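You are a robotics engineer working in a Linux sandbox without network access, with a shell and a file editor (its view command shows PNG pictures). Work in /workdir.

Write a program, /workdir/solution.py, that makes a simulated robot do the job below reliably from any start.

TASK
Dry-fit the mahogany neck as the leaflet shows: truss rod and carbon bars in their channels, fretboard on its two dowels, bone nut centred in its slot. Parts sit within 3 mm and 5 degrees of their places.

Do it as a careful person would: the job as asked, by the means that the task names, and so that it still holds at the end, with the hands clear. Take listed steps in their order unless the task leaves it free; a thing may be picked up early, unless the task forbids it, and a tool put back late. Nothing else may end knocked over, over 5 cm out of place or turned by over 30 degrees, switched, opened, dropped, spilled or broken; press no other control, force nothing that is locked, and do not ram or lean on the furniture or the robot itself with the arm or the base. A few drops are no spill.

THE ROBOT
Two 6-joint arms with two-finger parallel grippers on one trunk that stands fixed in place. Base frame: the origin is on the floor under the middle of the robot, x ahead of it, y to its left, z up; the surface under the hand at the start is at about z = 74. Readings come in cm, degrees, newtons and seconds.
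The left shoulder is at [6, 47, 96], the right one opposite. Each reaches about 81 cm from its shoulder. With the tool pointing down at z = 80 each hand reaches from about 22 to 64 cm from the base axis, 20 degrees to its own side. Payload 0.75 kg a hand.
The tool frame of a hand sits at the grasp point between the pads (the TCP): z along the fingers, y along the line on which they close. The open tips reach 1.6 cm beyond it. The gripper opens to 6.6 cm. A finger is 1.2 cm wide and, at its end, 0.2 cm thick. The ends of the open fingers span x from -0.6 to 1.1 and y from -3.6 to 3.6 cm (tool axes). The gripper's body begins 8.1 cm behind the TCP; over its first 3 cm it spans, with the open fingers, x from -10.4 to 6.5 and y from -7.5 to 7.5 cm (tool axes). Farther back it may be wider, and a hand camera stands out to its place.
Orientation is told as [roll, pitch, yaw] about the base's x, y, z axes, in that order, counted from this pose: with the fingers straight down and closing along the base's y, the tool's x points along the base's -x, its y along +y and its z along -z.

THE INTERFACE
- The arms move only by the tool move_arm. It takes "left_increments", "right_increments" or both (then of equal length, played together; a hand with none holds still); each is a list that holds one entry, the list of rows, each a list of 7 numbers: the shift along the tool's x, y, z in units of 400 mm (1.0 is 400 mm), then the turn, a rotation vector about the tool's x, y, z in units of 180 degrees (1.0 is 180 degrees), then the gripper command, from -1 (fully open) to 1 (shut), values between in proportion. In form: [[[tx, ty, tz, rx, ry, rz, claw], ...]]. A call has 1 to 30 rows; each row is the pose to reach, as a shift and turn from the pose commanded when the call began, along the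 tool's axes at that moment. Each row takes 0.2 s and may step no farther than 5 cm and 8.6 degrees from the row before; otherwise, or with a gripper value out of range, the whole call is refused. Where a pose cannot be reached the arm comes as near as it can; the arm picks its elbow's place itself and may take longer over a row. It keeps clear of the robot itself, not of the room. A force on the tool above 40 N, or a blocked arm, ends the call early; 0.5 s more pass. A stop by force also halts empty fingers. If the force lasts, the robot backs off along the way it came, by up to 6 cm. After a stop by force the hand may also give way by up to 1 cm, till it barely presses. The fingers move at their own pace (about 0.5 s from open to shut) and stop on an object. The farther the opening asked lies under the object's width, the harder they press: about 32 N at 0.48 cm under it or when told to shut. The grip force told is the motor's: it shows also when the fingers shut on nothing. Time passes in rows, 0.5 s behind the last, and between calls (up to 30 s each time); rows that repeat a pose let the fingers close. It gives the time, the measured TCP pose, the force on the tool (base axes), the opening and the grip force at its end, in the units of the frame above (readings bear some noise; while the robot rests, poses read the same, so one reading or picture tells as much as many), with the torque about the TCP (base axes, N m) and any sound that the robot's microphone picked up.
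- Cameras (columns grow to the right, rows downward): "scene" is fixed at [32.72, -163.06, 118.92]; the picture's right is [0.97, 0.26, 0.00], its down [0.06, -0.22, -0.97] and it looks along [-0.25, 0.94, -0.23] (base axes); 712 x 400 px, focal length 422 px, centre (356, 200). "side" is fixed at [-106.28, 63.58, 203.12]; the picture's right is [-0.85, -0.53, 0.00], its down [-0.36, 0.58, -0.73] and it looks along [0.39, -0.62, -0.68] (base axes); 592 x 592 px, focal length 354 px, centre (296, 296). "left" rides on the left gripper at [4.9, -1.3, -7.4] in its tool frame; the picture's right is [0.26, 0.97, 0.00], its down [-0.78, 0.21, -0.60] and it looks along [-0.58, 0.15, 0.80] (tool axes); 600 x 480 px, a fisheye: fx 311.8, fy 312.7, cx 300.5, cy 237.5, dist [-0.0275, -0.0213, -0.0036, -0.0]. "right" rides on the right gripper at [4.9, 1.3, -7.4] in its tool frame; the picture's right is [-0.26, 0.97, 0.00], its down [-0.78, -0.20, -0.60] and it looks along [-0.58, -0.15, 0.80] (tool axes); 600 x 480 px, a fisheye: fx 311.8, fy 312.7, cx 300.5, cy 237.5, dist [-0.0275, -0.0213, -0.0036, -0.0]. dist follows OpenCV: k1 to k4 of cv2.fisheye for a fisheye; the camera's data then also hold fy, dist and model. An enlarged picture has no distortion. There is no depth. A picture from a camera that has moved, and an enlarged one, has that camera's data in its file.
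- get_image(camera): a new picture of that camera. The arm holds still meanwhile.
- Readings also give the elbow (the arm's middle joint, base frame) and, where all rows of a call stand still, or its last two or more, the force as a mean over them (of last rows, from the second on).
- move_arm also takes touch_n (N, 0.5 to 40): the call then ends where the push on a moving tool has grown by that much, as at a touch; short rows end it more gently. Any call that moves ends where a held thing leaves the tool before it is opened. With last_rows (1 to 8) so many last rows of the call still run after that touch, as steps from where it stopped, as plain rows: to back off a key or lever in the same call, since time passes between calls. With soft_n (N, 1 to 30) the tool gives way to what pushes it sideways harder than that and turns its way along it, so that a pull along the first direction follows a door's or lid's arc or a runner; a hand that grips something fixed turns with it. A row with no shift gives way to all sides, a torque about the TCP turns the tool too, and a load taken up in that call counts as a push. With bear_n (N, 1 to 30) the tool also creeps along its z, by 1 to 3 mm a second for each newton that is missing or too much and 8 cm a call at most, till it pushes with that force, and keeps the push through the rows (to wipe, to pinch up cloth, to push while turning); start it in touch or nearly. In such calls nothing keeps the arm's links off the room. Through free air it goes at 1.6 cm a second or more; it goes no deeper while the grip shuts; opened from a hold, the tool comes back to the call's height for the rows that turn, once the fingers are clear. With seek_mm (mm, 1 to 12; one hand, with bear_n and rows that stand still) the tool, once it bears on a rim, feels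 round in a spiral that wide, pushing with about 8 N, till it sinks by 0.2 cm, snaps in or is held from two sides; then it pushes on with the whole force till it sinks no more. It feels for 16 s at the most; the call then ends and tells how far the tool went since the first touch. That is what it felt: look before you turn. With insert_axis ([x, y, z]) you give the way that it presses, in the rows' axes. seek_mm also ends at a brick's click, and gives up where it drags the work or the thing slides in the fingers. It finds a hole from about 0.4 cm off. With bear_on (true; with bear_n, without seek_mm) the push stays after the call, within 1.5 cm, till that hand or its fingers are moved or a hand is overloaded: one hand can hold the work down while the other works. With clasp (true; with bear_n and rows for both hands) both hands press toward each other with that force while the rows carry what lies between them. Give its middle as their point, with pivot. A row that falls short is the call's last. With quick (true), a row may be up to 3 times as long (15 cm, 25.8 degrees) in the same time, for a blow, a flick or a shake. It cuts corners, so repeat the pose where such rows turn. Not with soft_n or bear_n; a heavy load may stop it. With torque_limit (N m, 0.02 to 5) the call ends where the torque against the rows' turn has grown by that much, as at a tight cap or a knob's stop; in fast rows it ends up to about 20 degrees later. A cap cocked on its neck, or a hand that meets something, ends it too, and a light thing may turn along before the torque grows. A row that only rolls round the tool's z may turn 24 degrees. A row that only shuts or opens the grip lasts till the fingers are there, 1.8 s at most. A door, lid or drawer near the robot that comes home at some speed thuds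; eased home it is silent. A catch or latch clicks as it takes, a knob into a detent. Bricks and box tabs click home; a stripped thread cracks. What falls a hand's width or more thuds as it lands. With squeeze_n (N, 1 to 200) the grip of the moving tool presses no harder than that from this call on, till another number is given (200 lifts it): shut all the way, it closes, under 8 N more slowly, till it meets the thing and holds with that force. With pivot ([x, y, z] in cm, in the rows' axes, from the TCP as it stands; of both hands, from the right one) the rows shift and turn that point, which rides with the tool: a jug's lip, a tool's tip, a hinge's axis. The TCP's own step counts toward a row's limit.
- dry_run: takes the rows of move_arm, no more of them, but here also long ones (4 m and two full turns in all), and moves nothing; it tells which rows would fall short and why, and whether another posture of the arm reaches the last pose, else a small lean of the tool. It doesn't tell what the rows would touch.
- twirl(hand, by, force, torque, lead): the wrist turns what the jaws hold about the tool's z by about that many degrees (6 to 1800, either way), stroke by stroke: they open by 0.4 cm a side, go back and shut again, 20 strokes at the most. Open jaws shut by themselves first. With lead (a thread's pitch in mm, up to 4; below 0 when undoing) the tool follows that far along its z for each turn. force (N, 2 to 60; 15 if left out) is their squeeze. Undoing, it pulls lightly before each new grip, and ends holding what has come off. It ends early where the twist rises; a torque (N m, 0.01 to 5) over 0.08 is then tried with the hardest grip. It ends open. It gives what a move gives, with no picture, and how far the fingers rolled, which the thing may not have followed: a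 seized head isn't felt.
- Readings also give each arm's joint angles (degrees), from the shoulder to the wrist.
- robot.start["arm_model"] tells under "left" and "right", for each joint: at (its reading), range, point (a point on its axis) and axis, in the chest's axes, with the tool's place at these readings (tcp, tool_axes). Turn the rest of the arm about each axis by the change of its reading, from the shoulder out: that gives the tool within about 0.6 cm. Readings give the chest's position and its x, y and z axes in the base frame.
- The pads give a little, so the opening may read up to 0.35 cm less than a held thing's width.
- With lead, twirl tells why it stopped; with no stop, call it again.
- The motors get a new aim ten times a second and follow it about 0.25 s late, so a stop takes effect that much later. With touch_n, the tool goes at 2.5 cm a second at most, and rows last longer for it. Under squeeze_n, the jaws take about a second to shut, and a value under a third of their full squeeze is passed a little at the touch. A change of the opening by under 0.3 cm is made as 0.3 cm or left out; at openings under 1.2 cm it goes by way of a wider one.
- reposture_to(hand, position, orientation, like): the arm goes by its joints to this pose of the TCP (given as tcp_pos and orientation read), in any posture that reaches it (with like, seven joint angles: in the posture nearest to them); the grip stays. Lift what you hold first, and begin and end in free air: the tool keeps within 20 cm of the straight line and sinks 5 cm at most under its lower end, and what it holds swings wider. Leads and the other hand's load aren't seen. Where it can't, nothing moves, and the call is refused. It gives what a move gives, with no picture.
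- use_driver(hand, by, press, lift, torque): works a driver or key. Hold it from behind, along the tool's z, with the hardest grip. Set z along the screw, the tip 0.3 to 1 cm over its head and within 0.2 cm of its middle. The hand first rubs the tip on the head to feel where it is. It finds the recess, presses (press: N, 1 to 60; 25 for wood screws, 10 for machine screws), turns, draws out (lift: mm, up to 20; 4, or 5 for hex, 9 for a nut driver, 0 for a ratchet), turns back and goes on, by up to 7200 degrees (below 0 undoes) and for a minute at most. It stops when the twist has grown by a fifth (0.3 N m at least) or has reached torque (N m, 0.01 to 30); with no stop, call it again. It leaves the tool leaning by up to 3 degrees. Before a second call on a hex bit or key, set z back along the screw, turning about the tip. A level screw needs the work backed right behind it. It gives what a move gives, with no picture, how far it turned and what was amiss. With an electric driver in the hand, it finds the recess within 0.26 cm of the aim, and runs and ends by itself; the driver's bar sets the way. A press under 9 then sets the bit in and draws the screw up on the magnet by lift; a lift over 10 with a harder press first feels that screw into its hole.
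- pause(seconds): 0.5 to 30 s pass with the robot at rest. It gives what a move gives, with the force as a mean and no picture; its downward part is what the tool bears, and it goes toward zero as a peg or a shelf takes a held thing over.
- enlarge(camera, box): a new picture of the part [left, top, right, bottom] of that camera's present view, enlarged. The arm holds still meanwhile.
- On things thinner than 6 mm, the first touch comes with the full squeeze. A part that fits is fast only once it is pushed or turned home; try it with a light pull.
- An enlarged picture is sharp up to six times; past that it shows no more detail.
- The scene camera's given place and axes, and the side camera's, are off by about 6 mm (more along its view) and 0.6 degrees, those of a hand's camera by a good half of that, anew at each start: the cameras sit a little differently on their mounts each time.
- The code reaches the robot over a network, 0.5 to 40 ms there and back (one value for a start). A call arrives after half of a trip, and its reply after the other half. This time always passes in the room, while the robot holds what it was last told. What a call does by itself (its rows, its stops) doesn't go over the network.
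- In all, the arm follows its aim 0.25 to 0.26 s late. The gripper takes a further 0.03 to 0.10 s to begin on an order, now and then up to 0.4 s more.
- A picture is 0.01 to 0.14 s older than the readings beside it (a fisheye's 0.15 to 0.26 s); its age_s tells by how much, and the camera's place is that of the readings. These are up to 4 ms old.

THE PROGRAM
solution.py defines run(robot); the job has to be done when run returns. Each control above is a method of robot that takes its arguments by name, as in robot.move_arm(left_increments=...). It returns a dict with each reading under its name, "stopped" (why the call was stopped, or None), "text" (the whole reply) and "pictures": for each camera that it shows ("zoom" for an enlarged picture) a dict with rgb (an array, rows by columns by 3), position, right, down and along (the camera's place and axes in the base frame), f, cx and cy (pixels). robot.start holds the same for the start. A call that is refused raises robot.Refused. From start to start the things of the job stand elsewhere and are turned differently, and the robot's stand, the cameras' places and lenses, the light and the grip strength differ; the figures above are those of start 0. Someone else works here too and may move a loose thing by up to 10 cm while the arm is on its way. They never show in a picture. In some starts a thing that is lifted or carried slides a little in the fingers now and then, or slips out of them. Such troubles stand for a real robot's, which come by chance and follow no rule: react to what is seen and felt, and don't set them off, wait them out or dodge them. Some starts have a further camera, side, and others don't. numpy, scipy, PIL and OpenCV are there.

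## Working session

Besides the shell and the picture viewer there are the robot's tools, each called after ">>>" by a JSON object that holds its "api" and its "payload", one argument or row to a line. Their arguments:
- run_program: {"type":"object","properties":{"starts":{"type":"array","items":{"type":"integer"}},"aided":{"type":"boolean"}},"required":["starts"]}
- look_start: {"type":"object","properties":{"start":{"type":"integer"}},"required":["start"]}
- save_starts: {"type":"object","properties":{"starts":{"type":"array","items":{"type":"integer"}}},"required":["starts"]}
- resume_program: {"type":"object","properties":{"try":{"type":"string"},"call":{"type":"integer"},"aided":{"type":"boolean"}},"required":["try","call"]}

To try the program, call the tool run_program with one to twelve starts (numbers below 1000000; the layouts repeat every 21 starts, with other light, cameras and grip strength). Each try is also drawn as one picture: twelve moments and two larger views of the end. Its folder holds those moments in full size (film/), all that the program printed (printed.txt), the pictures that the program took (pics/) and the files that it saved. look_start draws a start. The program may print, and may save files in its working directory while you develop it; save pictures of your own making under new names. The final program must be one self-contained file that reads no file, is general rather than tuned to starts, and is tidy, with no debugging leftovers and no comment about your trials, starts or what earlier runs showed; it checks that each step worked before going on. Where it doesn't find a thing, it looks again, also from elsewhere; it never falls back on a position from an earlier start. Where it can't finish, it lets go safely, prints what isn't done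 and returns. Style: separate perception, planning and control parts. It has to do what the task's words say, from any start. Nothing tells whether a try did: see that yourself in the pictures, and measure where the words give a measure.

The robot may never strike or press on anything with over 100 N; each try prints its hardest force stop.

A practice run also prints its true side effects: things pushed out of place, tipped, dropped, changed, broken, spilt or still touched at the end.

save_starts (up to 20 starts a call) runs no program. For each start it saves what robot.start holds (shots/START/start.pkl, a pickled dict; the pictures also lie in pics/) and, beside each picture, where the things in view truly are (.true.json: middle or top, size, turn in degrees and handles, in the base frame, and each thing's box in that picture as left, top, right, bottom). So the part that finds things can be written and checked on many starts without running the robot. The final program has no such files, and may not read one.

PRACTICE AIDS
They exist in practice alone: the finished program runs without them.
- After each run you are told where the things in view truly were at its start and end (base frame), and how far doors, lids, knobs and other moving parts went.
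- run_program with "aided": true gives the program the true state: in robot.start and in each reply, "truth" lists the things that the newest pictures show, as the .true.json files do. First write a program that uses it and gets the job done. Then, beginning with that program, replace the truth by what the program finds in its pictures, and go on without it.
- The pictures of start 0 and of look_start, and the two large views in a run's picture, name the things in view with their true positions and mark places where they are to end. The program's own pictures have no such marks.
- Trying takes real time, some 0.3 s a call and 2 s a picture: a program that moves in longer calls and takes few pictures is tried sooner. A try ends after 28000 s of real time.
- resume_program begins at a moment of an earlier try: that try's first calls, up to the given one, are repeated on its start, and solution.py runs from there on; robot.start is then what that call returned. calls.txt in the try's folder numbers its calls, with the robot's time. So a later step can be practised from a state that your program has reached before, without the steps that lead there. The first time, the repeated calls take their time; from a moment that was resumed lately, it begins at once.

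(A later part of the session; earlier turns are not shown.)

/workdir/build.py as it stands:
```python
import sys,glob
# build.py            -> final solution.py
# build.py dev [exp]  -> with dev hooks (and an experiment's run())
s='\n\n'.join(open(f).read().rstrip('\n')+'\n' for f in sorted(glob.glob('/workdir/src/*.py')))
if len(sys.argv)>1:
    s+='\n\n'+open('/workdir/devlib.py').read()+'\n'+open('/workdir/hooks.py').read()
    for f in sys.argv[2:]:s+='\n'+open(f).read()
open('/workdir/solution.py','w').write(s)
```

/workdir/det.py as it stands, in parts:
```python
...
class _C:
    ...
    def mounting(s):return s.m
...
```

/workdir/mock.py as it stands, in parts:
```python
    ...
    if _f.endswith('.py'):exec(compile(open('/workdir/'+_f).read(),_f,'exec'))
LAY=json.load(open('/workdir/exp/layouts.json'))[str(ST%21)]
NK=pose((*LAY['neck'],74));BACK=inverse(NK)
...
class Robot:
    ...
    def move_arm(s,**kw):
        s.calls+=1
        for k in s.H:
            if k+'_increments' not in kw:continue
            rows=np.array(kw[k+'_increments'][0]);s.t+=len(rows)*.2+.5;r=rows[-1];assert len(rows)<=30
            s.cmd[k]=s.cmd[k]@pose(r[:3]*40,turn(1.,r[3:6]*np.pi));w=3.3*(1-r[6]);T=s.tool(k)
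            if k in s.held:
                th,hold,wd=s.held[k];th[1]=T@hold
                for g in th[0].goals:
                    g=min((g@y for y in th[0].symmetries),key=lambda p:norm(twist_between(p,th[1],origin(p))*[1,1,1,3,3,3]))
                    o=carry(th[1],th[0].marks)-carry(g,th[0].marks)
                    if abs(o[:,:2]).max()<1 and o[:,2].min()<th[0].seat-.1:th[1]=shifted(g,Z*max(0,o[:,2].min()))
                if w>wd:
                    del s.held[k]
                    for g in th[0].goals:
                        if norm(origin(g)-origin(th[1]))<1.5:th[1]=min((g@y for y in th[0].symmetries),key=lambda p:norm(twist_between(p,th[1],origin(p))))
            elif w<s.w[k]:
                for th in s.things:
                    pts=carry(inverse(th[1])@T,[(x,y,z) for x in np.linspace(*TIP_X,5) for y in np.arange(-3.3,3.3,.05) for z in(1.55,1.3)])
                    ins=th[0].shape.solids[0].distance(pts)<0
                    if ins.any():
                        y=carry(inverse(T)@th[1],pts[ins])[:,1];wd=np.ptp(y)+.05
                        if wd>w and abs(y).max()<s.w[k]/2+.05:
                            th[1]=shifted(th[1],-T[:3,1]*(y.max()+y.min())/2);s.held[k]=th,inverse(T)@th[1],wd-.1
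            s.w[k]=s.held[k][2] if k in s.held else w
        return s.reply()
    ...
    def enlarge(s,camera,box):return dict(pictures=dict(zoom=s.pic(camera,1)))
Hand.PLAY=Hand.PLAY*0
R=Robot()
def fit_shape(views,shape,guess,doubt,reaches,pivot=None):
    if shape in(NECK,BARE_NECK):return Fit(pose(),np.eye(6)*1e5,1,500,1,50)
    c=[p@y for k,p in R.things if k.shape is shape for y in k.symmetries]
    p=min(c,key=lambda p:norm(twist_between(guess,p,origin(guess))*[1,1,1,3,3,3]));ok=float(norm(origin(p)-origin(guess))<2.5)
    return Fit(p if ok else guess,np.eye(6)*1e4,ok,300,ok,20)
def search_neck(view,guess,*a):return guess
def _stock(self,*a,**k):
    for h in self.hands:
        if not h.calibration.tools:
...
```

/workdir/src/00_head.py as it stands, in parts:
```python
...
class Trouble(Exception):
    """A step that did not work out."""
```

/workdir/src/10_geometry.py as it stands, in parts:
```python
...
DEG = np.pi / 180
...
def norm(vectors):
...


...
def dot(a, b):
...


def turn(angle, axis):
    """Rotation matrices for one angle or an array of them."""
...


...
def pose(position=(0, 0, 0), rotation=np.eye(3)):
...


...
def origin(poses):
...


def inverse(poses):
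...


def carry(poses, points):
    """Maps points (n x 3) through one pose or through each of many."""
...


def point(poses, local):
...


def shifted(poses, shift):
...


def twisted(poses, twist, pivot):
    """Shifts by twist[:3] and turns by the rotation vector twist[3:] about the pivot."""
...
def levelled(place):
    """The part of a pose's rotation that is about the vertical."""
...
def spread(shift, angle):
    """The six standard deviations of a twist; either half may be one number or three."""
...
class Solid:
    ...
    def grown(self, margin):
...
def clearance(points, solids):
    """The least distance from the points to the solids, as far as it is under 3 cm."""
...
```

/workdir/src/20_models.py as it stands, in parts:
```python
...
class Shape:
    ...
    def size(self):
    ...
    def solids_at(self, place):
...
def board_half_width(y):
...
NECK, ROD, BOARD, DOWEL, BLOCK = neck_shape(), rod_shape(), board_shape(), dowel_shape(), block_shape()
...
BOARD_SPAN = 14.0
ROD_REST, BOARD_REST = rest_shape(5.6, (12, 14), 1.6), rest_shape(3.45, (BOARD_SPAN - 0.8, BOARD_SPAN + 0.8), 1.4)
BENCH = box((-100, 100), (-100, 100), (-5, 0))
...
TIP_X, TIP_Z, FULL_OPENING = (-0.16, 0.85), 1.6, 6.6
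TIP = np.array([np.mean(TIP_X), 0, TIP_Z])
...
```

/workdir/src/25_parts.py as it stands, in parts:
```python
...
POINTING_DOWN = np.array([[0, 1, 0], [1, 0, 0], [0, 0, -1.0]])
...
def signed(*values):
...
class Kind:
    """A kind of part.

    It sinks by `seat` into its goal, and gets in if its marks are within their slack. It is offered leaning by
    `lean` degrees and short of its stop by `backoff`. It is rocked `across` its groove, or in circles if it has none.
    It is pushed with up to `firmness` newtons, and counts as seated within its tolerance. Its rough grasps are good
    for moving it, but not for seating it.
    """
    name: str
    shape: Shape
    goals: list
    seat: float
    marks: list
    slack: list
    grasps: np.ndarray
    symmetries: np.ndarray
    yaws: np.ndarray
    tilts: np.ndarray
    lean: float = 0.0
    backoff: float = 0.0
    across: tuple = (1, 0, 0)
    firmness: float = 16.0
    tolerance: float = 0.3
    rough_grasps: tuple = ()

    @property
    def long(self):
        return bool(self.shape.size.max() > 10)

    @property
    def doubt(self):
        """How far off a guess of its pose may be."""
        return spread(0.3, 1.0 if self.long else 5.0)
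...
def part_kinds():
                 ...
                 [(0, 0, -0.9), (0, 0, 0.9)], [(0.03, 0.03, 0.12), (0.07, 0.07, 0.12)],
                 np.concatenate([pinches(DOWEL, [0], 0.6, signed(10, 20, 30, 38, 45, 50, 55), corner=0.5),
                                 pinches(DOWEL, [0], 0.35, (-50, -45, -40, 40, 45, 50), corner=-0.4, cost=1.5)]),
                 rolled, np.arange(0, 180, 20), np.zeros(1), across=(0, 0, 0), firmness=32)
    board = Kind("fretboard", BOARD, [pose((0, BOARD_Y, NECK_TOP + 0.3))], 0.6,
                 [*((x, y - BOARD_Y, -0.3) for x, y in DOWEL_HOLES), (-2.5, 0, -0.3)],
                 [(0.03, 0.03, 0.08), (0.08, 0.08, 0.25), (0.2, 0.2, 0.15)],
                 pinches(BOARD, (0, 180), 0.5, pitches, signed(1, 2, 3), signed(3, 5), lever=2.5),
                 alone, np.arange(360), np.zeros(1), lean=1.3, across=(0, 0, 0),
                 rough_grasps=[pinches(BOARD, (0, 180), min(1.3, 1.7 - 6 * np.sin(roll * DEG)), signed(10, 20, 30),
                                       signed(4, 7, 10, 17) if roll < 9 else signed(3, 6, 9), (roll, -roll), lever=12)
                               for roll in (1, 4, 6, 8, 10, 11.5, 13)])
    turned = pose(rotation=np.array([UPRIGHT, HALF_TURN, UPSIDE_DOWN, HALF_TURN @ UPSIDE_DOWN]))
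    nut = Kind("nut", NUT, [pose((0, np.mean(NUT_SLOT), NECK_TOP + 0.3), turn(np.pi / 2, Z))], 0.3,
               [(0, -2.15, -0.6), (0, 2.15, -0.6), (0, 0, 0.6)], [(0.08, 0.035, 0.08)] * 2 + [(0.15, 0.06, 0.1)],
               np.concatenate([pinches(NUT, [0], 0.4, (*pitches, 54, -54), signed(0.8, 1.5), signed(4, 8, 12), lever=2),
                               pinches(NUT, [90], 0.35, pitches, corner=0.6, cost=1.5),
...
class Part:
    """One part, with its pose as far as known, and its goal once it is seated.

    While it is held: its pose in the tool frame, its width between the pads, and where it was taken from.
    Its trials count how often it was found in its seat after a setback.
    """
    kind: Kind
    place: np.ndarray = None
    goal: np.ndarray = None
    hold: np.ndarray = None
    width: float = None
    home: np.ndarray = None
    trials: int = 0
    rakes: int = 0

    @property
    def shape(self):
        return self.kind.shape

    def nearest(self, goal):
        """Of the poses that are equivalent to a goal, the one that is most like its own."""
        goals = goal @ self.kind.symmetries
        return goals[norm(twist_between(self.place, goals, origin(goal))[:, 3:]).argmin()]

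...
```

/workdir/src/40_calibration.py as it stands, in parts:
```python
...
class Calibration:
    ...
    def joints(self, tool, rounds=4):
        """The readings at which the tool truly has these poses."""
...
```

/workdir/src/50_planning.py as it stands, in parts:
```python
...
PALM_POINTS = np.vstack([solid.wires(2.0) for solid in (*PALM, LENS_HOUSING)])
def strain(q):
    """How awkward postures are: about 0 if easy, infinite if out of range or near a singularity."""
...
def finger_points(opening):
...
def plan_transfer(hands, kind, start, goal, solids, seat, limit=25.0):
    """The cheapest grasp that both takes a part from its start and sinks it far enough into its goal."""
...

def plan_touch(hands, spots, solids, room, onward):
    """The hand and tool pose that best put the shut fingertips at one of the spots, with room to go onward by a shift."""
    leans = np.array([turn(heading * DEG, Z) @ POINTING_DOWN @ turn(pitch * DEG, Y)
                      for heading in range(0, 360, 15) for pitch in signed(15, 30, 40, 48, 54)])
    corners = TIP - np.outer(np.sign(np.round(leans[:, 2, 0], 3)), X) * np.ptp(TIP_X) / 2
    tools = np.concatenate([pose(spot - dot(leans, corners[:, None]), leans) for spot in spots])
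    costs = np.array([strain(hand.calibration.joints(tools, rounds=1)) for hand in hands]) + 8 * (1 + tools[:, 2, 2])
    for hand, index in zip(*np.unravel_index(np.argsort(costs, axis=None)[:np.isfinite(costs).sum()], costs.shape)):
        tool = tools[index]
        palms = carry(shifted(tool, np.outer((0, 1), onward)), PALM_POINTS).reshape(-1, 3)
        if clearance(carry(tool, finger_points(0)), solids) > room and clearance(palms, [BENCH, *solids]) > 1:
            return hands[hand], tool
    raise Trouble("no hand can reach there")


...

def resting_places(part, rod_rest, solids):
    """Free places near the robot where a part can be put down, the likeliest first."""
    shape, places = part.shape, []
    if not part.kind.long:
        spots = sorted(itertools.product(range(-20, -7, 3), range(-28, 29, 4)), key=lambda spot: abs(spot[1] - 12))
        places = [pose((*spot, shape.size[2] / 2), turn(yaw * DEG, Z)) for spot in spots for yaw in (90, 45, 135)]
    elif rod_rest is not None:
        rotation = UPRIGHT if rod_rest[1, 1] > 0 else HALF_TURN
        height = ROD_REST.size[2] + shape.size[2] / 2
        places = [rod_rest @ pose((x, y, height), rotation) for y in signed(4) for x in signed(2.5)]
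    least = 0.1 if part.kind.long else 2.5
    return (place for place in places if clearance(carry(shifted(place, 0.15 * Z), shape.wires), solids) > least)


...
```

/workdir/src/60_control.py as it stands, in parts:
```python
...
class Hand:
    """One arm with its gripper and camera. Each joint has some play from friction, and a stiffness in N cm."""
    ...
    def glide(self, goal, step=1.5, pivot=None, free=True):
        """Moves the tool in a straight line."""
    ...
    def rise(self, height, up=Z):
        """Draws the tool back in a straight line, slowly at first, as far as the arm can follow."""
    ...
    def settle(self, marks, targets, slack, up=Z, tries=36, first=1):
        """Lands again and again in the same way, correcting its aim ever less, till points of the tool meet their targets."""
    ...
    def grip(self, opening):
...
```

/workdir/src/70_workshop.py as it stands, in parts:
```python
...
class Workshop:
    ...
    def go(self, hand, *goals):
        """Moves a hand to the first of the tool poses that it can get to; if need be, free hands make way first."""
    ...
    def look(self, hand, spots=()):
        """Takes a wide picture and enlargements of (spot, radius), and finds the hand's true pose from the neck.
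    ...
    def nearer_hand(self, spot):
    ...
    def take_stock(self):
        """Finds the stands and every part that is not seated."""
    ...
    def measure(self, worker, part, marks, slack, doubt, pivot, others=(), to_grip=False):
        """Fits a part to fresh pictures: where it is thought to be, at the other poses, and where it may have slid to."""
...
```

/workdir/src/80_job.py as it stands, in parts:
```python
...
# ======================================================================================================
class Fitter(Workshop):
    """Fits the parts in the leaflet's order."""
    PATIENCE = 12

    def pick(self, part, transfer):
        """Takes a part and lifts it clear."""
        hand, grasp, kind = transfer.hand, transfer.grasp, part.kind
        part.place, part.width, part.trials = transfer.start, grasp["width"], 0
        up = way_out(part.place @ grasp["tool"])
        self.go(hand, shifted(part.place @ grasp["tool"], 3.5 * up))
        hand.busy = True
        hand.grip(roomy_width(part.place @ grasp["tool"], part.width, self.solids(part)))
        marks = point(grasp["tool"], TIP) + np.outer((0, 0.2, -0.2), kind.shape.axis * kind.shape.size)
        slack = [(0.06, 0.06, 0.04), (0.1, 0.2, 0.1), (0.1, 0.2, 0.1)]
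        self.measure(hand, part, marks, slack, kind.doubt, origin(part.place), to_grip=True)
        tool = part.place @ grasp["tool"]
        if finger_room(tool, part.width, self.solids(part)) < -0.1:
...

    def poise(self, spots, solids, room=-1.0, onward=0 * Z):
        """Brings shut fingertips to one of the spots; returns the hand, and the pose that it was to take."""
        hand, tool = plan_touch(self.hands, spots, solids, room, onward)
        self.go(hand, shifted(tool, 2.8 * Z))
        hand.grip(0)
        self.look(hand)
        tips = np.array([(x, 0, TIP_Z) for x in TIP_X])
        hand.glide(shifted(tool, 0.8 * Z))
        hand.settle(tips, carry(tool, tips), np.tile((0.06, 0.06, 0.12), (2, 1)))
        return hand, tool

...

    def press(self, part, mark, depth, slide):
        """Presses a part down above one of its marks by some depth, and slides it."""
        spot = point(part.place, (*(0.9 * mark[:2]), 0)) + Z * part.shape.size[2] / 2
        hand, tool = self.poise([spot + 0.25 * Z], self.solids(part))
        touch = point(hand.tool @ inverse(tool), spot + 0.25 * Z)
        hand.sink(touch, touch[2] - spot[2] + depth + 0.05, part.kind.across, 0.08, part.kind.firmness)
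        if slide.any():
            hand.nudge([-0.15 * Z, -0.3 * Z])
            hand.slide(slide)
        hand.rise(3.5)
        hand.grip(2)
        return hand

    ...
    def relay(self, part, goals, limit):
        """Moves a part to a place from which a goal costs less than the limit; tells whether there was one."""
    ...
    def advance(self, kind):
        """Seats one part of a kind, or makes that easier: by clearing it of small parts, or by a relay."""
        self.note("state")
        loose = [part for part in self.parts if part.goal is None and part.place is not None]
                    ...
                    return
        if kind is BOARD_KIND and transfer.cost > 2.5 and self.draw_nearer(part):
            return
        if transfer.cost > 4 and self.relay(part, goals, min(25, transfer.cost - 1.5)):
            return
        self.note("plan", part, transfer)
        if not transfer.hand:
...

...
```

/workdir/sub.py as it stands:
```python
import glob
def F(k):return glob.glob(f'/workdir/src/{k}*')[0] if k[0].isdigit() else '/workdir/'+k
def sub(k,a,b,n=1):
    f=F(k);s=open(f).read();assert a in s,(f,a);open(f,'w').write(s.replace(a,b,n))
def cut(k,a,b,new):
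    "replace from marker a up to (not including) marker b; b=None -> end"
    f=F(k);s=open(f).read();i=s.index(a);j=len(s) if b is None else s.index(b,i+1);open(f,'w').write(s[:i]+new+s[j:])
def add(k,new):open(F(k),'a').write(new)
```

```bash
cd /workdir; export OPENBLAS_NUM_THREADS=1; cp -r src src_bak_036; python3 - <<'E'
from sub import *
cut('50','def plan_touch','def resting_places','''def fingertip_poses(spots, headings):
    """Tool poses with the tips' lower corner at one of the spots, and the pads closing along x turned by a heading."""
    leans = np.array([turn(heading * DEG, Z) @ POINTING_DOWN @ turn(pitch * DEG, Y)
                      for heading in headings for pitch in signed(15, 22, 30, 40, 48, 54)])
    corners = TIP - np.outer(np.sign(np.round(leans[:, 2, 0], 3)), X) * np.ptp(TIP_X) / 2
    return np.concatenate([pose(spot - dot(leans, corners[:, None]), leans) for spot in spots])


def plan_touch(hands, tools, opening, solids, room, onward):
    """The hand and the one of the tool poses that suit each other best, with room to go onward by a shift."""
    costs = np.array([strain(hand.calibration.joints(tools, rounds=1)) for hand in hands]) + 8 * (1 + tools[:, 2, 2])
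    for hand, index in zip(*np.unravel_index(np.argsort(costs, axis=None)[:np.isfinite(costs).sum()], costs.shape)):
        ends = shifted(tools[index], np.outer((0, 1), onward))
        fingers, palms = carry(ends, finger_points(opening)), carry(ends, PALM_POINTS).reshape(-1, 3)
        if min(clearance(fingers[0], solids), clearance(fingers[1], NECK.solids)) > room:
            if clearance(palms, [BENCH, *solids]) > 1:
                return hands[hand], tools[index]
    raise Trouble("no hand can reach there")


def free_travel(tool, opening, way, solids):
    """How far the fingers can go along a way before they meet one of the solids."""
    fingers = carry(tool, finger_points(opening))
    return next((step for step in np.arange(0, 2, 0.05) if clearance(fingers + step * way, solids) < 0), 0.0)


class Swing:
    """Turns about the far cross bar of the fretboard's rest, which take the near one toward a shoulder."""

    def __init__(self, rest, shoulder):
        self.way, self.along = (axis * np.sign(axis @ (shoulder - origin(rest))) for axis in rest[:3, :2].T)
        self.pivot, self.end = (origin(rest) + side * BOARD_SPAN * self.along for side in (-1, 1))

    def __call__(self, place, distance):
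        return twisted(place, np.r_[0 * Z, np.cross(self.along, self.way) * distance / (2 * BOARD_SPAN)], self.pivot)

    def room(self, points, most, solids):
        """How far the near cross bar can go before one of the points comes close to a solid."""
        clear = (clearance(carry(self(pose(), distance), points), solids) > 0.2 for distance in np.arange(0.1, most, 0.1))
        return 0.1 * len(list(itertools.takewhile(bool, clear)))


def fetching_cost(hands, kind, start, solids):
    """How hard it is to bring a part to its goal, at once or by way of a relay."""
    goal = kind.goals[0]
    direct = plan_transfer(hands, kind, start, goal, solids, kind.seat, kind.ease).cost
    return min(direct, plan_transfer(hands, kind, start, shifted(goal, 6 * Z), solids, 0).cost + 1)


''')
sub('25','''    rough_grasps: tuple = ()
''','''    ease: float = 4.0
    rough_grasps: tuple = ()
''')
sub('25','''and counts as seated within its tolerance. Its rough grasps are good
    for moving it, but not for seating it.
''','''and counts as seated within its tolerance. If a transfer costs more
    than its ease, it is better moved to another place first; its rough grasps are good only for that.
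''')
sub('25','lean=1.3, across=(0, 0, 0),','lean=1.3, across=(0, 0, 0), ease=2.5,')
sub('25','''    rakes: int = 0
''','''    rakes: int = 0
    pulled: float = 0.0
''')
sub('25','''found in its seat after a setback.
''','''found in its seat after a setback. The fretboard also keeps count of how often
    it was raked, and how far its rest was pulled.
''')
cut('80','    def poise','    def press','''    def poise(self, tools, opening, solids, room=-1.0, onward=0 * Z):
        """Brings a hand to one of the tool poses; returns the hand, and the pose that it was to take."""
        hand, tool = plan_touch(self.hands, tools, opening, solids, room, onward)
        self.go(hand, shifted(tool, 3.2 * Z))
        hand.grip(opening)
        self.look(hand)
        tips = np.array([(x, 0, TIP_Z) for x in TIP_X])
        hand.glide(shifted(tool, 0.8 * Z))
        hand.settle(tips, carry(tool, tips), np.tile((0.06, 0.06, 0.12), (2, 1)))
        return hand, tool

    def rake(self, edge, way, distance):
        """Sets shut fingertips down behind a point of a thing's upper edge, and draws it along; returns the hand."""
        tools = fingertip_poses([edge - gap * way - 0.5 * Z for gap in (0.7, 1.0, 1.3)], range(0, 360, 15))
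        hand, tool = self.poise(tools, 0, self.solids(), 0.12, (distance + 0.5) * way)
        hand.glide(shifted(tool, (free_travel(tool, 0, way, self.solids()) + distance) * way), 0.4, free=False)
        hand.glide(shifted(hand.tool, 0.4 * (Z - way)), free=False)
        hand.rise(3.5)
        hand.grip(FULL_OPENING)
        return hand

    def pull(self, swing, distance):
        """Takes the fretboard's rest by the end of a cross bar, and swings it; returns the hand."""
        way, opening = swing.way, 3.0
        heading = np.arctan2(swing.along[1], swing.along[0]) / DEG
        tools = fingertip_poses([swing.end + (BOARD_REST.size[0] / 2 + 0.8) * way + 0.45 * Z], (heading, heading + 180))
        hand, tool = self.poise(tools, opening, self.solids(), 0.15, (distance - 0.6) * way)
        hand.glide(shifted(tool, -min(1.0, free_travel(tool, opening, -way, self.solids())) * way), 0.3, free=False)
        hand.grip(0)
        hand.glide(swing(hand.tool, distance), 0.4, free=False)
        hand.grip(opening)
        hand.rise(4, -hand.tool[:3, 2])
        return hand

    def draw_nearer(self, part):
        """Swings one end of the fretboard toward the robot, on its rest or with it, if that helps; tells whether it does."""
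        rest, hand, start = self.stands[BOARD_REST], self.nearer_hand(origin(part.place)), part.place
        swing, solids = Swing(rest, point(hand.calibration.mounting(), hand.linkage.shoulder)), self.solids(part, BOARD_REST)
        offsets = (carry(start, np.outer((-BOARD_SPAN, BOARD_SPAN), Y)) - origin(rest)) @ swing.way
        if abs(start[2, 3] - BOARD_REST.size[2] - 0.3) > 0.3 or abs(offsets).max() > 4.5:
            return False
        board, bars = carry(start, BOARD.wires), carry(shifted(rest, 0.7 * swing.way), BOARD_REST.wires)
        raking = swing.room(board, 3.8 - offsets.clip(0).sum(), solids)
        pulling = swing.room(np.vstack([board, bars]), (7.5 - part.pulled) * (offsets[0] < 0.4), solids)
        options = [(0.0, 0.0, 0.0), *((0.3 + 0.3 * part.rakes, share * raking, 0.0) for share in (1, 0.7)),
                   *((0.8, share * pulling, share * pulling) for share in (1, 0.8))]
        _, distance, pulled = min(options, key=lambda option: option[0] + fetching_cost(
            self.hands, part.kind, swing(start, option[1]), solids + BOARD_REST.solids_at(swing(rest, option[2]))))
        if distance < 0.5:
            return False
        part.rakes, part.pulled = part.rakes + (not pulled), part.pulled + pulled
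        if pulled:
            hand = self.pull(swing, distance)
        else:
            y = 10 * np.sign(start[:3, 1] @ swing.along)
            edge = point(start, (-board_half_width(y) * np.sign(start[:3, 0] @ swing.way), y, 0.3))
            hand = self.rake(edge, swing.way, distance * (BOARD_SPAN + 10) / (2 * BOARD_SPAN))
        self.stands[BOARD_REST] = swing(rest, pulled)
        part.place, *others = (swing(start, share * distance) for share in (1, 0.8, 0.6, 0.4, 0.2, 0))
        self.measure(hand, part, np.array(part.kind.marks), part.kind.slack, spread(0.5, 1.5), origin(part.place), others)
        if pulled:
            rest = part.place @ inverse(start) @ rest
            self.stands[BOARD_REST] = pose(origin(rest) * (1, 1, 0), levelled(rest))
        return True

''')
sub('80','self.poise([spot + 0.25 * Z], self.solids(part))','self.poise(fingertip_poses([spot + 0.25 * Z], range(0, 360, 15)), 0, self.solids(part))')
sub('80','''        if kind is BOARD_KIND and transfer.cost > 2.5 and self.draw_nearer(part):
            return
        if transfer.cost > 4 and self.relay(part, goals, min(25, transfer.cost - 1.5)):
            return
''','''        if transfer.cost > kind.ease:
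            if (kind is BOARD_KIND and self.draw_nearer(part)) or self.relay(part, goals, min(25, transfer.cost - 1.5)):
                return
''')
sub('mock.py',"Hand.PLAY=Hand.PLAY*0","""Hand.PLAY=Hand.PLAY*0
_rk,_pl=Fitter.rake,Fitter.pull
def _board():return [t for t in R.things if t[0] is BOARD_KIND][0]
def _rake(s,edge,way,d):
    h=_rk(s,edge,way,d);print('RAKE %.1f'%d,h.side)
    if abs(edge[2]-2)<.1 and edge[0]>5:_board()[1]=Swing(s.stands[BOARD_REST],point(h.calibration.mounting(),h.linkage.shoulder))(_board()[1],d*28/24)
    return h
def _pull(s,sw,d):
    h=_pl(s,sw,d);print('PULL %.1f'%d,h.side);_board()[1]=sw(_board()[1],d);return h
Fitter.rake,Fitter.pull=_rake,_pull""")
E
for s in 1 2 4 5 6 7 16 17 8; do echo == $s; timeout 250 python3 mock.py $s quiet 2>&1 | grep -E "plan fret|RAKE|PULL|Setb|MOCK|Error|line" | sed -E 's/ tip .* q / q /' | cut -c1-130 | uniq | head -8; done
```

```text
== 1
RAKE 3.2 left
[ 11 c0 17s] plan fretboard left cost 3.0 q [-17 60 52 -21 61 -103] [-38 38 96 -27 37 -103] to (-12.90 -9.10 1.90) y-4.0
Setback: the left hand has lost its part.
[ 12 c0 25s] plan fretboard left cost 3.0 q [-17 60 52 -21 61 -103] [-38 38 96 -27 37 -103] to (-12.90 -9.10 1.90) y-4.0
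Setback: the left hand has lost its part.
[ 13 c0 32s] plan fretboard left cost 3.0 q [-17 60 52 -21 61 -103] [-38 38 96 -27 37 -103] to (-12.90 -9.10 1.90) y-4.0
Setback: the left hand has lost its part.
MOCK 1 calls 298 pics 245 t 728 seated [1, 1, 1, 1, 1, 0, 0]
== 2
RAKE 1.3 right
[ 10 c0 11s] plan fretboard right cost 2.8 q [12 66 38 19 64 97] [22 31 111 36 30 73] to (-14.30 -5.60 1.90) y7.0
Setback: the right hand has lost its part.
[ 11 c0 11s] plan fretboard right cost 0.8 q [28 -33 133 -7 84 32] [17 51 64 22 61 97] to (0.00 -8.54 3.40) y-0.0
Setback: there is no way for the right hand.
[ 12 c0 11s] plan fretboard right cost 0.8 q [28 -33 133 -7 84 32] [17 51 64 22 61 97] to (0.00 -8.54 3.40) y-0.0
Setback: there is no way for the right hand.
MOCK 2 calls 247 pics 223 t 565 seated [1, 1, 1, 1, 1, 0, 0]
== 4
PULL 6.9 right
RAKE 1.0 right
[ 10 c0 11s] plan fretboard right cost 2.8 q [8 66 42 31 61 -84] [10 29 120 57 35 -127] to (-14.70 -10.80 1.90) y-3.0
Setback: the right hand has lost its part.
[ 11 c0 12s] plan fretboard right cost 0.5 q [13 0 111 6 78 13] [22 56 55 21 64 -76] to (0.00 -8.54 3.40) y-0.0
Setback: there is no way for the right hand.
[ 12 c0 12s] plan fretboard right cost 0.5 q [13 0 111 6 78 13] [22 56 55 21 64 -76] to (0.00 -8.54 3.40) y-0.0
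Setback: there is no way for the right hand.
== 5
RAKE 2.8 right
[ 10 c0 10s] plan fretboard right cost 2.8 q [11 68 36 19 66 101] [17 30 112 35 30 79] to (-12.30 -6.00 1.90) y-3.0
Setback: the right hand has lost its part.
[ 11 c0 10s] plan fretboard right cost 1.0 q [23 -32 135 -1 89 25] [13 51 67 35 59 86] to (0.00 -8.54 3.40) y-0.0
Setback: there is no way for the right hand.
[ 12 c0 10s] plan fretboard right cost 1.0 q [23 -32 135 -1 89 25] [13 51 67 35 59 86] to (0.00 -8.54 3.40) y-0.0
Setback: there is no way for the right hand.
MOCK 5 calls 249 pics 222 t 570 seated [1, 1, 1, 1, 1, 0, 0]
== 6
RAKE 1.6 right
[ 11 c0 13s] plan fretboard right cost 3.7 q [21 66 38 19 67 -70] [34 28 117 36 28 -86] to (-15.70 -7.80 1.90) y-1.0
Setback: the right hand has lost its part.
[ 12 c0 14s] plan fretboard right cost 3.7 q [21 66 38 19 67 -70] [34 28 117 36 28 -86] to (-15.70 -7.80 1.90) y-1.0
Setback: the right hand has lost its part.
[ 13 c0 14s] plan fretboard right cost 3.7 q [21 66 38 19 67 -70] [34 28 117 36 28 -86] to (-15.70 -7.80 1.90) y-1.0
Setback: the right hand has lost its part.
MOCK 6 calls 309 pics 240 t 771 seated [1, 1, 1, 1, 1, 0, 0]
== 7
[ 10 c0 9s] plan fretboard NONE
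Setback: the fretboard is out of reach.
[ 11 c0 10s] plan fretboard NONE
Setback: the fretboard is out of reach.
[ 12 c0 11s] plan fretboard NONE
Setback: the fretboard is out of reach.
MOCK 7 calls 229 pics 206 t 552 seated [1, 1, 1, 1, 1, 0, 0]
== 16
RAKE 3.0 right
[ 10 c0 10s] plan fretboard right cost 4.1 q [14 68 37 30 63 98] [1 29 118 51 40 47] to (-14.30 -12.30 1.90) y-0.0
[ 11 c0 11s] plan fretboard right cost 0.3 q [20 29 108 0 43 110] [19 51 61 0 68 109] to (0.00 -8.54 3.40) y-0.0
Setback: the nut is out of reach.
MOCK 16 calls 302 pics 264 t 684 seated [1, 1, 1, 1, 1, 1, 0]
== 17
RAKE 2.0 right
[ 10 c0 10s] plan fretboard right cost 3.6 q [11 68 36 20 66 95] [11 26 121 42 27 64] to (-14.30 -8.00 1.90) y-2.0
Setback: the right hand has lost its part.
[ 11 c0 11s] plan fretboard right cost 1.2 q [25 -30 137 2 92 29] [11 52 69 45 60 77] to (0.00 -8.54 3.40) y-0.0
Setback: there is no way for the right hand.
[ 12 c0 11s] plan fretboard right cost 1.2 q [25 -30 137 2 92 29] [11 52 69 45 60 77] to (0.00 -8.54 3.40) y-0.0
Setback: there is no way for the right hand.
MOCK 17 calls 247 pics 219 t 563 seated [1, 1, 1, 1, 1, 0, 0]
== 8
RAKE 3.1 right
[ 10 c0 11s] plan fretboard right cost 2.0 q [19 66 40 29 59 106] [14 41 88 40 48 76] to (0.00 -8.54 3.40) y-0.0
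MOCK 8 calls 320 pics 277 t 745 seated [1, 1, 1, 1, 1, 1, 1]
```

```bash
cd /workdir; export OPENBLAS_NUM_THREADS=1; python3 - <<'E'
from sub import *
sub('mock.py',"for z in(1.55,1.3)]","for z in(1.55,1.3,1.1,.9,.7,.5,.3,.1,-.1)]")
import json,numpy as np
for s in ('11','16'):
    L=json.load(open('exp/layouts.json'))[s];B=np.linalg.inv(np.array(L['block']))
    print(s,'neck',L['neck'],'block',np.array(L['block'])[:3,3].round(1))
    for k in('dowel','nut'):
        for p in L[k]:p=np.array(p);q=B@p;print('  ',k,p[:3,3].round(1),'in block frame',q[:3,3].round(2),'yaw %.0f'%np.degrees(np.arctan2(q[1,0],q[0,0])))
E
for s in 1 2 4 5 6 17 11 20; do echo == $s; timeout 250 python3 mock.py $s quiet 2>&1 | grep -E "plan fret|RAKE|PULL|Setb|MOCK|Error|line" | sed -E 's/ tip .* q / q /; s/^\[[^]]*\]//' | cut -c1-130 | uniq | head -6; done
```

```text
11 neck [48.0, -20.4] block [-14.9  20.5   1. ]
   dowel [-11.8  34.7   0.9] in block frame [ 7.34 12.55 -0.1 ] yaw 37
   dowel [-9.7 20.8  0.9] in block frame [ 5.04 -1.32 -0.1 ] yaw -12
   nut [-21.1  10.6   0.6] in block frame [-8.96 -7.5  -0.4 ] yaw -20
16 neck [58.0, -20.4] block [-13.5  24.4   1. ]
   dowel [-22.3  18.5   0.9] in block frame [-8.8 -5.9 -0.1] yaw 135
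   dowel [-22.1  21.6   0.9] in block frame [-8.6 -2.8 -0.1] yaw 19
   nut [-8.1 24.3  0.6] in block frame [ 5.4 -0.1 -0.4] yaw -171
== 1
RAKE 3.2 left
 plan fretboard left cost 3.0 q [-17 60 52 -21 61 -103] [-38 38 96 -27 37 -103] to (-12.90 -9.10 1.90) y-4.0
 plan fretboard right cost 1.1 q [46 42 87 21 38 125] [37 62 41 18 65 121] to (0.00 -8.54 3.40) y-0.0
MOCK 1 calls 351 pics 303 t 816 seated [1, 1, 1, 1, 1, 1, 1]
== 2
RAKE 1.3 right
 plan fretboard right cost 2.8 q [12 66 38 19 64 97] [22 31 111 36 30 73] to (-14.30 -5.60 1.90) y7.0
 plan fretboard right cost 0.4 q [34 37 93 0 50 117] [24 56 52 0 72 114] to (0.00 -8.54 3.40) y-0.0
MOCK 2 calls 325 pics 298 t 758 seated [1, 1, 1, 1, 1, 1, 1]
== 4
PULL 6.9 right
RAKE 1.0 right
 plan fretboard right cost 2.8 q [8 66 42 31 61 -84] [10 29 120 57 35 -127] to (-14.70 -10.80 1.90) y-3.0
 plan fretboard right cost 0.5 q [31 34 100 13 41 115] [25 58 48 10 70 112] to (0.00 -8.54 3.40) y-0.0
MOCK 4 calls 344 pics 307 t 779 seated [1, 1, 1, 1, 1, 1, 1]
== 5
RAKE 2.8 right
 plan fretboard right cost 2.8 q [11 68 36 19 66 101] [17 30 112 35 30 79] to (-12.30 -6.00 1.90) y-3.0
 plan fretboard right cost 0.4 q [32 39 89 0 52 125] [24 56 52 0 72 114] to (0.00 -8.54 3.40) y-0.0
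MOCK 5 calls 355 pics 311 t 821 seated [1, 1, 1, 1, 1, 1, 1]
== 6
RAKE 1.6 right
 plan fretboard right cost 3.7 q [21 66 38 19 67 -70] [34 28 117 36 28 -86] to (-15.70 -7.80 1.90) y-1.0
 plan fretboard right cost 1.1 q [49 40 89 21 37 124] [37 62 41 18 65 121] to (0.00 -8.54 3.40) y-0.0
MOCK 6 calls 353 pics 291 t 842 seated [1, 1, 1, 1, 1, 1, 1]
== 17
RAKE 2.0 right
 plan fretboard right cost 3.6 q [11 68 36 20 66 95] [11 26 121 42 27 64] to (-14.30 -8.00 1.90) y-2.0
 plan fretboard right cost 0.3 q [32 35 97 0 48 124] [24 56 52 0 72 114] to (0.00 -8.54 3.40) y-0.0
MOCK 17 calls 325 pics 296 t 740 seated [1, 1, 1, 1, 1, 1, 1]
== 11
Setback: the dowel is out of reach.
MOCK 11 calls 183 pics 180 t 408 seated [1, 1, 1, 1, 0, 0, 0]
== 20
 plan fretboard right cost 0.9 q [16 63 43 21 69 100] [14 33 100 28 46 85] to (0.00 -8.54 3.40) y-0.0
MOCK 20 calls 295 pics 268 t 702 seated [1, 1, 1, 1, 1, 1, 1]
```

```bash
cd /workdir; export OPENBLAS_NUM_THREADS=1; python3 - <<'E'
from sub import *
sub('80','''        tools = fingertip_poses([edge - gap * way - 0.5 * Z for gap in (0.7, 1.0, 1.3)], range(0, 360, 15))
        hand, tool = self.poise(tools, 0, self.solids(), 0.12, (distance + 0.5) * way)
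''','''        tools = fingertip_poses([edge - gap * way - 0.45 * Z for gap in (0.7, 1.0, 1.3)], range(0, 360, 15))
        small = [solid.grown(0.2) for part in self.parts if not part.kind.long and part.place is not None
                 for solid in part.shape.solids_at(part.place)]
        hand, tool = self.poise(tools, 0, self.solids() + small, 0.12, (distance + 0.5) * way)
''')
sub('80','''    def press(self''','''    def shove_block(self, part):
        """Shoves the dowel block away from a small part that is close beside it; tells whether it does."""
        block, body = self.stands.get(BLOCK), part.shape.solids_at(part.place)
        if block is None or self.shoves > 1 or clearance(carry(block, BLOCK.wires), body) > 1.3:
            return False
        sides = np.vstack([block[:3, :2].T, -block[:3, :2].T])
        way = sides[(sides @ (origin(block) - origin(part.place))).argmax()]
        middle = origin(block) - way * BLOCK.size[0] / 2 + Z * BLOCK.size[2] / 2
        edges = [middle + offset * np.cross(Z, way) for offset in signed(1, 2, 3)]
        edge = min(edges, key=lambda edge: norm(edge - middle) + 9 * (clearance(edge - 0.6 * way, body) < 0.7))
        if clearance(carry(shifted(block, 2.2 * way), BLOCK.wires), self.solids(BLOCK, part)) < 0.2:
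            return False
        self.shoves += 1
        self.rake(edge, way, 2.0)
        self.take_stock()
        return True

    def press(self''')
sub('80','''    PATIENCE = 12

''','''    PATIENCE = 12

    def __init__(self, robot):
        super().__init__(robot)
        self.rakes, self.shoves, self.pulled = 0, 0, 0.0

''')
sub('80','''class Fitter(Workshop):
    """Fits the parts in the leaflet's order."""''','''class Fitter(Workshop):
    """Fits the parts in the leaflet's order. It keeps count of what it moves to get at them, so that nothing strays far."""''')
sub('80','part.rakes','self.rakes',9);sub('80','part.pulled','self.pulled',9)
sub('25','''    rakes: int = 0
    pulled: float = 0.0
''','')
sub('25',''' The fretboard also keeps count of how often
    it was raked, and how far its rest was pulled.
''','\n')
sub('80','''            if (kind is BOARD_KIND and self.draw_nearer(part)) or self.relay(part, goals, min(25, transfer.cost - 1.5)):
                return
''','''            eased = self.draw_nearer(part) if kind is BOARD_KIND else not kind.long and self.shove_block(part)
            if eased or self.relay(part, goals, min(25, transfer.cost - 1.5)):
                return
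''')
sub('mock.py',"    return h\ndef _pull","    else:LAY['block']=shifted(np.array(LAY['block']),way*d)\n    return h\ndef _pull")
E
for s in 11 16; do echo == $s; timeout 250 python3 mock.py $s quiet 2>&1 | grep -E "plan (dow|nut)|RAKE|PULL|Setb|MOCK|Error|line" | sed -E 's/ tip .* q / q /; s/^\[[^]]*\]//' | cut -c1-130 | uniq | head -9; done; for s in 0 2 3 5 9 10 12 13 14 15 18 19; do timeout 250 python3 mock.py $s quiet 2>&1 | grep -E "RAKE|PULL|Setb|MOCK|Error" | uniq | tr '\n' ' ' | cut -c1-150; echo; done
```

```text
== 11
 plan dowel right cost 1.3 q [64 64 44 1 42 -2] [-17 35 100 37 56 -121] to (1.25 -29.21 2.80) y170.0
RAKE 2.0 left
 plan dowel right cost 0.4 q [57 53 63 -6 56 35] [43 53 58 -1 59 3] to (1.25 13.15 2.80) y130.0
 plan nut right cost 0.9 q [63 39 92 -5 58 -22] [48 56 52 -8 66 -129] to (0.00 15.28 3.40) y-90.0
MOCK 11 calls 308 pics 277 t 724 seated [1, 1, 1, 1, 1, 1, 1]
== 16
 plan dowel right cost 0.2 q [56 51 66 0 63 121] [-2 48 68 0 64 -112] to (1.25 -29.21 2.80) y-160.0
 plan dowel right cost 0.9 q [49 48 77 38 45 -85] [36 57 55 3 38 -6] to (1.25 13.15 2.80) y130.0
RAKE 3.0 right
RAKE 2.0 left
 plan nut right cost 3.3 q [40 68 41 39 53 -79] [48 63 46 -38 53 65] to (0.00 15.28 3.40) y90.0
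MOCK 16 calls 351 pics 292 t 802 seated [1, 1, 1, 1, 1, 1, 1]
MOCK 0 calls 304 pics 268 t 710 seated [1, 1, 1, 1, 1, 1, 1] 

RAKE 1.3 right MOCK 2 calls 325 pics 298 t 758 seated [1, 1, 1, 1, 1, 1, 1] 

MOCK 3 calls 299 pics 276 t 708 seated [1, 1, 1, 1, 1, 1, 1] 

RAKE 2.8 right MOCK 5 calls 354 pics 310 t 820 seated [1, 1, 1, 1, 1, 1, 1] 

RAKE 2.9 right MOCK 9 calls 339 pics 289 t 794 seated [1, 1, 1, 1, 1, 1, 1] 

MOCK 10 calls 305 pics 265 t 732 seated [1, 1, 1, 1, 1, 1, 1] 

MOCK 12 calls 327 pics 279 t 788 seated [1, 1, 1, 1, 1, 1, 1] 

MOCK 13 calls 300 pics 263 t 722 seated [1, 1, 1, 1, 1, 1, 1] 

MOCK 14 calls 333 pics 278 t 817 seated [1, 1, 1, 1, 1, 1, 1] 

RAKE 3.2 right MOCK 15 calls 329 pics 294 t 778 seated [1, 1, 1, 1, 1, 1, 1] 

MOCK 18 calls 300 pics 267 t 701 seated [1, 1, 1, 1, 1, 1, 1] 

RAKE 2.1 right MOCK 19 calls 303 pics 276 t 692 seated [1, 1, 1, 1, 1, 1, 1] 
```

```bash
cd /workdir; python3 build.py dev; cp -r src src_bak_037
```

```text
(no output)
```

>>> {"api": "run_program", "payload": {
  "starts": [63,64,65,67,68,69,74,77,78,79,80,83],
  "aided": true
}}

```text
start 63: the program ran to its end; ended at 1255 s after 830 calls; force stops 0; side effects: none; picture: runs/037_start63/film.png
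truly, at the start (base frame, cm): blue truss rod middle [42.0, -28.9, 75.8], turned -89.0 degrees; carbon bar middle [33.6, -29.0, 75.7], turned -89.0 degrees; carbon bar middle [37.8, -28.9, 75.7], turned -89.0 degrees; dotted fretboard middle [63.4, -23.4, 75.7], turned -89.0 degrees; black dowel middle [33.5, -0.2, 74.9], turned -146.0 degrees; black dowel middle [32.4, 2.4, 74.9], turned 121.0 degrees; bone top nut middle [46.0, 16.7, 74.6], turned 89.0 degrees; dowel block middle [39.5, 9.0, 75.0], turned -90.0 degrees; rod rest middle [37.8, -28.9, 74.8], turned -89.0 degrees; gold speed knob middle [37.7, -57.3, 76.5], turned 90.0 degrees; gold speed knob middle [43.5, -57.3, 76.5], turned 90.0 degrees; thumbwheel post middle [49.3, -57.5, 76.5], turned 90.0 degrees; cream switch tip middle [43.5, -62.5, 77.0], turned 90.0 degrees; tailpiece stud middle [54.5, -57.5, 76.3], turned 90.0 degrees; gold speed knob middle [37.7, -62.5, 76.5], turned 90.0 degrees; mahogany neck middle [53.0, -15.4, 76.0], turned -90.0 degrees
truly, at the end (base frame, cm): blue truss rod middle [53.0, -26.0, 76.6], turned -90.0 degrees; carbon bar middle [51.9, -24.1, 76.7], turned -90.0 degrees; carbon bar middle [54.2, -24.1, 76.7], turned -90.0 degrees; dotted fretboard middle [53.1, -24.2, 77.4], turned -90.0 degrees; black dowel middle [54.3, -2.4, 76.8], turned 46.0 degrees; bone top nut middle [53.2, -0.2, 77.4], turned 180.0 degrees; brown pickup box right lid wing middle [38.3, 40.7, 74.1], turned to 0.0 degrees (shut 90.0, open 0.0); brown pickup box right back ear middle [37.2, 51.4, 74.1], turned to 0.0 degrees (shut 90.0, open 0.0); rod rest middle [37.8, -28.9, 74.8], turned -89.0 degrees; gold speed knob middle [37.7, -57.3, 76.5], turned 90.0 degrees; gold speed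 knob middle [43.5, -57.3, 76.5], turned 90.0 degrees; gold speed knob middle [37.7, -62.5, 76.5], turned 90.0 degrees; brown pickup box lid middle [49.5, 41.0, 74.1], turned to 0.0 degrees (shut 90.0, open 0.0); brown pickup box right side middle [37.2, 62.2, 74.1], turned to 0.0 degrees (shut 90.0, open 0.0); brown pickup box lid flap middle [49.5, 31.2, 74.1], turned to 0.0 degrees (shut 90.0, open 0.0); brown pickup box back wall middle [49.5, 51.3, 74.1], turned to -0.0 degrees (shut 90.0, open 0.0)
truly, parts that move: brown pickup box right lid wing turns from 90 (shut) to 0 (open) degrees: 0 at the start, 0 to 0 on the way, 0 at the end; brown pickup box right back ear turns from 90 (shut) to 0 (open) degrees: 0 at the start, 0 to 0 on the way, 0 at the end; brown pickup box lid turns from 90 (shut) to 0 (open) degrees: 0 at the start, 0 to 0 on the way, 0 at the end; brown pickup box right side turns from 90 (shut) to 0 (open) degrees: 0 at the start, 0 to 0 on the way, 0 at the end; brown pickup box lid flap turns from 90 (shut) to 0 (open) degrees: 0 at the start, 0 to 0 on the way, 0 at the end; brown pickup box back wall turns from 90 (shut) to 0 (open) degrees: -0 at the start, -0 to -0 on the way, -0 at the end; brown pickup box left lid wing turns from 90 (shut) to 0 (open) degrees: 0 at the start, 0 to 0 on the way, 0 at the end; brown pickup box left back ear turns from 90 (shut) to 0 (open) degrees: 0 at the start, 0 to 0 on the way, 0 at the end

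start 64: the program ran to its end; ended at 1821 s after 1172 calls; force stops 0; side effects: none; picture: runs/037_start64/film.png
truly, at the start (base frame, cm): blue truss rod middle [44.2, -4.9, 75.8], turned -94.0 degrees; carbon bar middle [35.9, -4.2, 75.7], turned -94.0 degrees; carbon bar middle [40.1, -4.5, 75.7], turned -94.0 degrees; dotted fretboard middle [64.9, 6.5, 75.7], turned -92.0 degrees; black dowel middle [31.3, 26.9, 74.9], turned 118.0 degrees; black dowel middle [29.8, 5.8, 74.9], turned -135.0 degrees; bone top nut middle [60.1, 15.7, 74.6], turned -104.0 degrees; dowel block middle [39.5, 29.0, 75.0], turned -90.0 degrees; rod rest middle [40.1, -4.5, 74.8], turned -94.0 degrees; brown pickup box lid flap middle [49.5, 51.2, 74.1], turned to 0.0 degrees (shut 90.0, open 0.0); mahogany neck middle [53.0, 4.6, 76.0], turned -90.0 degrees; gold speed knob middle [37.7, -37.3, 76.5], turned 90.0 degrees; gold speed knob middle [43.5, -37.3, 76.5], turned 90.0 degrees; gold speed knob middle [37.7, -42.5, 76.5], turned 90.0 degrees
truly, at the end (base frame, cm): blue truss rod middle [53.0, -5.8, 76.6], turned -90.0 degrees; carbon bar middle [54.1, -3.9, 76.7], turned -90.0 degrees; carbon bar middle [51.8, -3.9, 76.7], turned -90.0 degrees; dotted fretboard middle [52.9, -4.0, 77.4], turned -90.0 degrees; black dowel middle [54.2, 17.7, 76.8], turned -169.0 degrees; bone top nut middle [53.0, 19.8, 77.4], turned -180.0 degrees; gold speed knob middle [37.7, -42.5, 76.5], turned 90.0 degrees; gold speed knob middle [37.7, -37.3, 76.5], turned 90.0 degrees; gold speed knob middle [37.7, -47.7, 76.5], turned 90.0 degrees; cream switch tip middle [43.5, -42.5, 77.0], turned 90.0 degrees; gold speed knob middle [43.5, -37.3, 76.5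], turned 90.0 degrees; knurled switch nut middle [43.5, -47.7, 76.7], turned 90.0 degrees; dowel block middle [39.5, 29.0, 75.0], turned -90.0 degrees; thumbwheel post middle [49.3, -42.5, 76.5], turned 90.0 degrees; thumbwheel post middle [49.3, -37.5, 76.5], turned 90.0 degrees; cream switch ring middle [49.3, -47.7, 76.6], turned -90.0 degrees
truly, parts that move: brown pickup box lid flap turns from 90 (shut) to 0 (open) degrees: 0 at the start, 0 to 0 on the way, 0 at the end; brown pickup box right lid wing turns from 90 (shut) to 0 (open) degrees: 0 at the start, 0 to 0 on the way, 0 at the end; brown pickup box lid turns from 90 (shut) to 0 (open) degrees: 0 at the start, 0 to 0 on the way, 0 at the end; brown pickup box right back ear turns from 90 (shut) to 0 (open) degrees: 0 at the start, 0 to 0 on the way, 0 at the end; brown pickup box left lid wing turns from 90 (shut) to 0 (open) degrees: 0 at the start, 0 to 0 on the way, 0 at the end; brown pickup box back wall turns from 90 (shut) to 0 (open) degrees: -0 at the start, -0 to -0 on the way, -0 at the end

start 65: the program ran to its end; ended at 2876 s after 1818 calls; force stops 0; side effects: none; picture: runs/037_start65/film.png
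truly, at the start (base frame, cm): blue truss rod middle [47.9, -20.6, 75.8], turned -83.0 degrees; carbon bar middle [39.5, -21.6, 75.7], turned -83.0 degrees; carbon bar middle [43.7, -21.1, 75.7], turned -83.0 degrees; dotted fretboard middle [67.8, -24.0, 75.7], turned -90.0 degrees; black dowel middle [49.8, 11.0, 74.9], turned 37.0 degrees; black dowel middle [45.9, 6.0, 74.9], turned 60.0 degrees; bone top nut middle [41.6, -19.4, 74.6], turned 109.0 degrees; dowel block middle [41.4, 11.6, 75.0], turned -97.0 degrees; rod rest middle [43.7, -21.1, 74.8], turned -83.0 degrees; gold speed knob middle [42.7, -57.3, 76.5], turned 90.0 degrees; gold speed knob middle [48.5, -57.3, 76.5], turned 90.0 degrees; thumbwheel post middle [54.3, -57.5, 76.5], turned 90.0 degrees; mahogany neck middle [58.0, -15.4, 76.0], turned -90.0 degrees; cream switch tip middle [48.5, -62.5, 77.0], turned 90.0 degrees; gold speed knob middle [42.7, -62.5, 76.5], turned 90.0 degrees; thumbwheel post middle [54.3, -62.5, 76.5], turned 90.0 degrees
truly, at the end (base frame, cm): blue truss rod middle [58.0, -25.8, 76.6], turned -90.0 degrees; carbon bar middle [56.9, -23.9, 76.7], turned -90.0 degrees; carbon bar middle [59.2, -23.9, 76.7], turned -90.0 degrees; dotted fretboard middle [57.9, -24.1, 77.4], turned -90.0 degrees; bone top nut middle [41.3, -19.0, 74.6], turned 107.0 degrees; brown pickup box right lid wing middle [43.3, 40.7, 74.1], turned to 0.0 degrees (shut 90.0, open 0.0); brown pickup box right back ear middle [42.2, 51.4, 74.1], turned to 0.0 degrees (shut 90.0, open 0.0); gold speed knob middle [42.7, -57.3, 76.5], turned 90.0 degrees; gold speed knob middle [42.7, -62.5, 76.5], turned 90.0 degrees; gold speed knob middle [48.5, -57.3, 76.5], turned 90.0 degrees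; rod rest middle [46.0, -20.4, 74.8], turned -86.0 degrees; brown pickup box right side middle [42.2, 62.2, 74.1], turned to 0.0 degrees (shut 90.0, open 0.0); brown pickup box lid middle [54.5, 41.0, 74.1], turned to 0.0 degrees (shut 90.0, open 0.0); cream switch tip middle [48.5, -62.5, 77.0], turned 90.0 degrees; brown pickup box lid flap middle [54.5, 31.2, 74.1], turned to 0.0 degrees (shut 90.0, open 0.0); gold speed knob middle [42.7, -67.7, 76.5], turned 90.0 degrees
truly, parts that move: brown pickup box right lid wing turns from 90 (shut) to 0 (open) degrees: 0 at the start, 0 to 0 on the way, 0 at the end; brown pickup box right back ear turns from 90 (shut) to 0 (open) degrees: 0 at the start, 0 to 0 on the way, 0 at the end; brown pickup box right side turns from 90 (shut) to 0 (open) degrees: 0 at the start, 0 to 0 on the way, 0 at the end; brown pickup box lid turns from 90 (shut) to 0 (open) degrees: 0 at the start, 0 to 0 on the way, 0 at the end; brown pickup box lid flap turns from 90 (shut) to 0 (open) degrees: 0 at the start, 0 to 0 on the way, 0 at the end; brown pickup box back wall turns from 90 (shut) to 0 (open) degrees: -0 at the start, -0 to -0 on the way, -0 at the end; brown pickup box left lid wing turns from 90 (shut) to 0 (open) degrees: 0 at the start, 0 to 0 on the way, 0 at the end; brown pickup box left back ear turns from 90 (shut) to 0 (open) degrees: 0 at the start, 0 to 0 on the way, 0 at the end

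start 67: the program ran to its end; ended at 1344 s after 910 calls; force stops 0; side effects: none; picture: runs/037_start67/film.png
truly, at the start (base frame, cm): blue truss rod middle [47.5, -21.4, 75.8], turned -93.0 degrees; carbon bar middle [39.1, -21.0, 75.7], turned -93.0 degrees; carbon bar middle [43.3, -21.2, 75.7], turned -93.0 degrees; dotted fretboard middle [73.1, -19.6, 75.7], turned -85.0 degrees; black dowel middle [35.5, 1.7, 74.9], turned -36.0 degrees; black dowel middle [44.1, 4.2, 74.9], turned 38.0 degrees; bone top nut middle [36.3, 17.8, 74.6], turned 97.0 degrees; rod rest middle [43.3, -21.2, 74.8], turned -93.0 degrees; dowel block middle [44.5, 14.0, 75.0], turned -90.0 degrees; mahogany neck middle [58.0, -10.4, 76.0], turned -90.0 degrees; gold speed knob middle [42.7, -52.3, 76.5], turned 90.0 degrees; brown pickup box lid flap middle [54.5, 36.2, 74.1], turned to 0.0 degrees (shut 90.0, open 0.0); gold speed knob middle [48.5, -52.3, 76.5], turned 90.0 degrees; brown pickup box right lid wing middle [43.3, 45.7, 74.1], turned to 0.0 degrees (shut 90.0, open 0.0)
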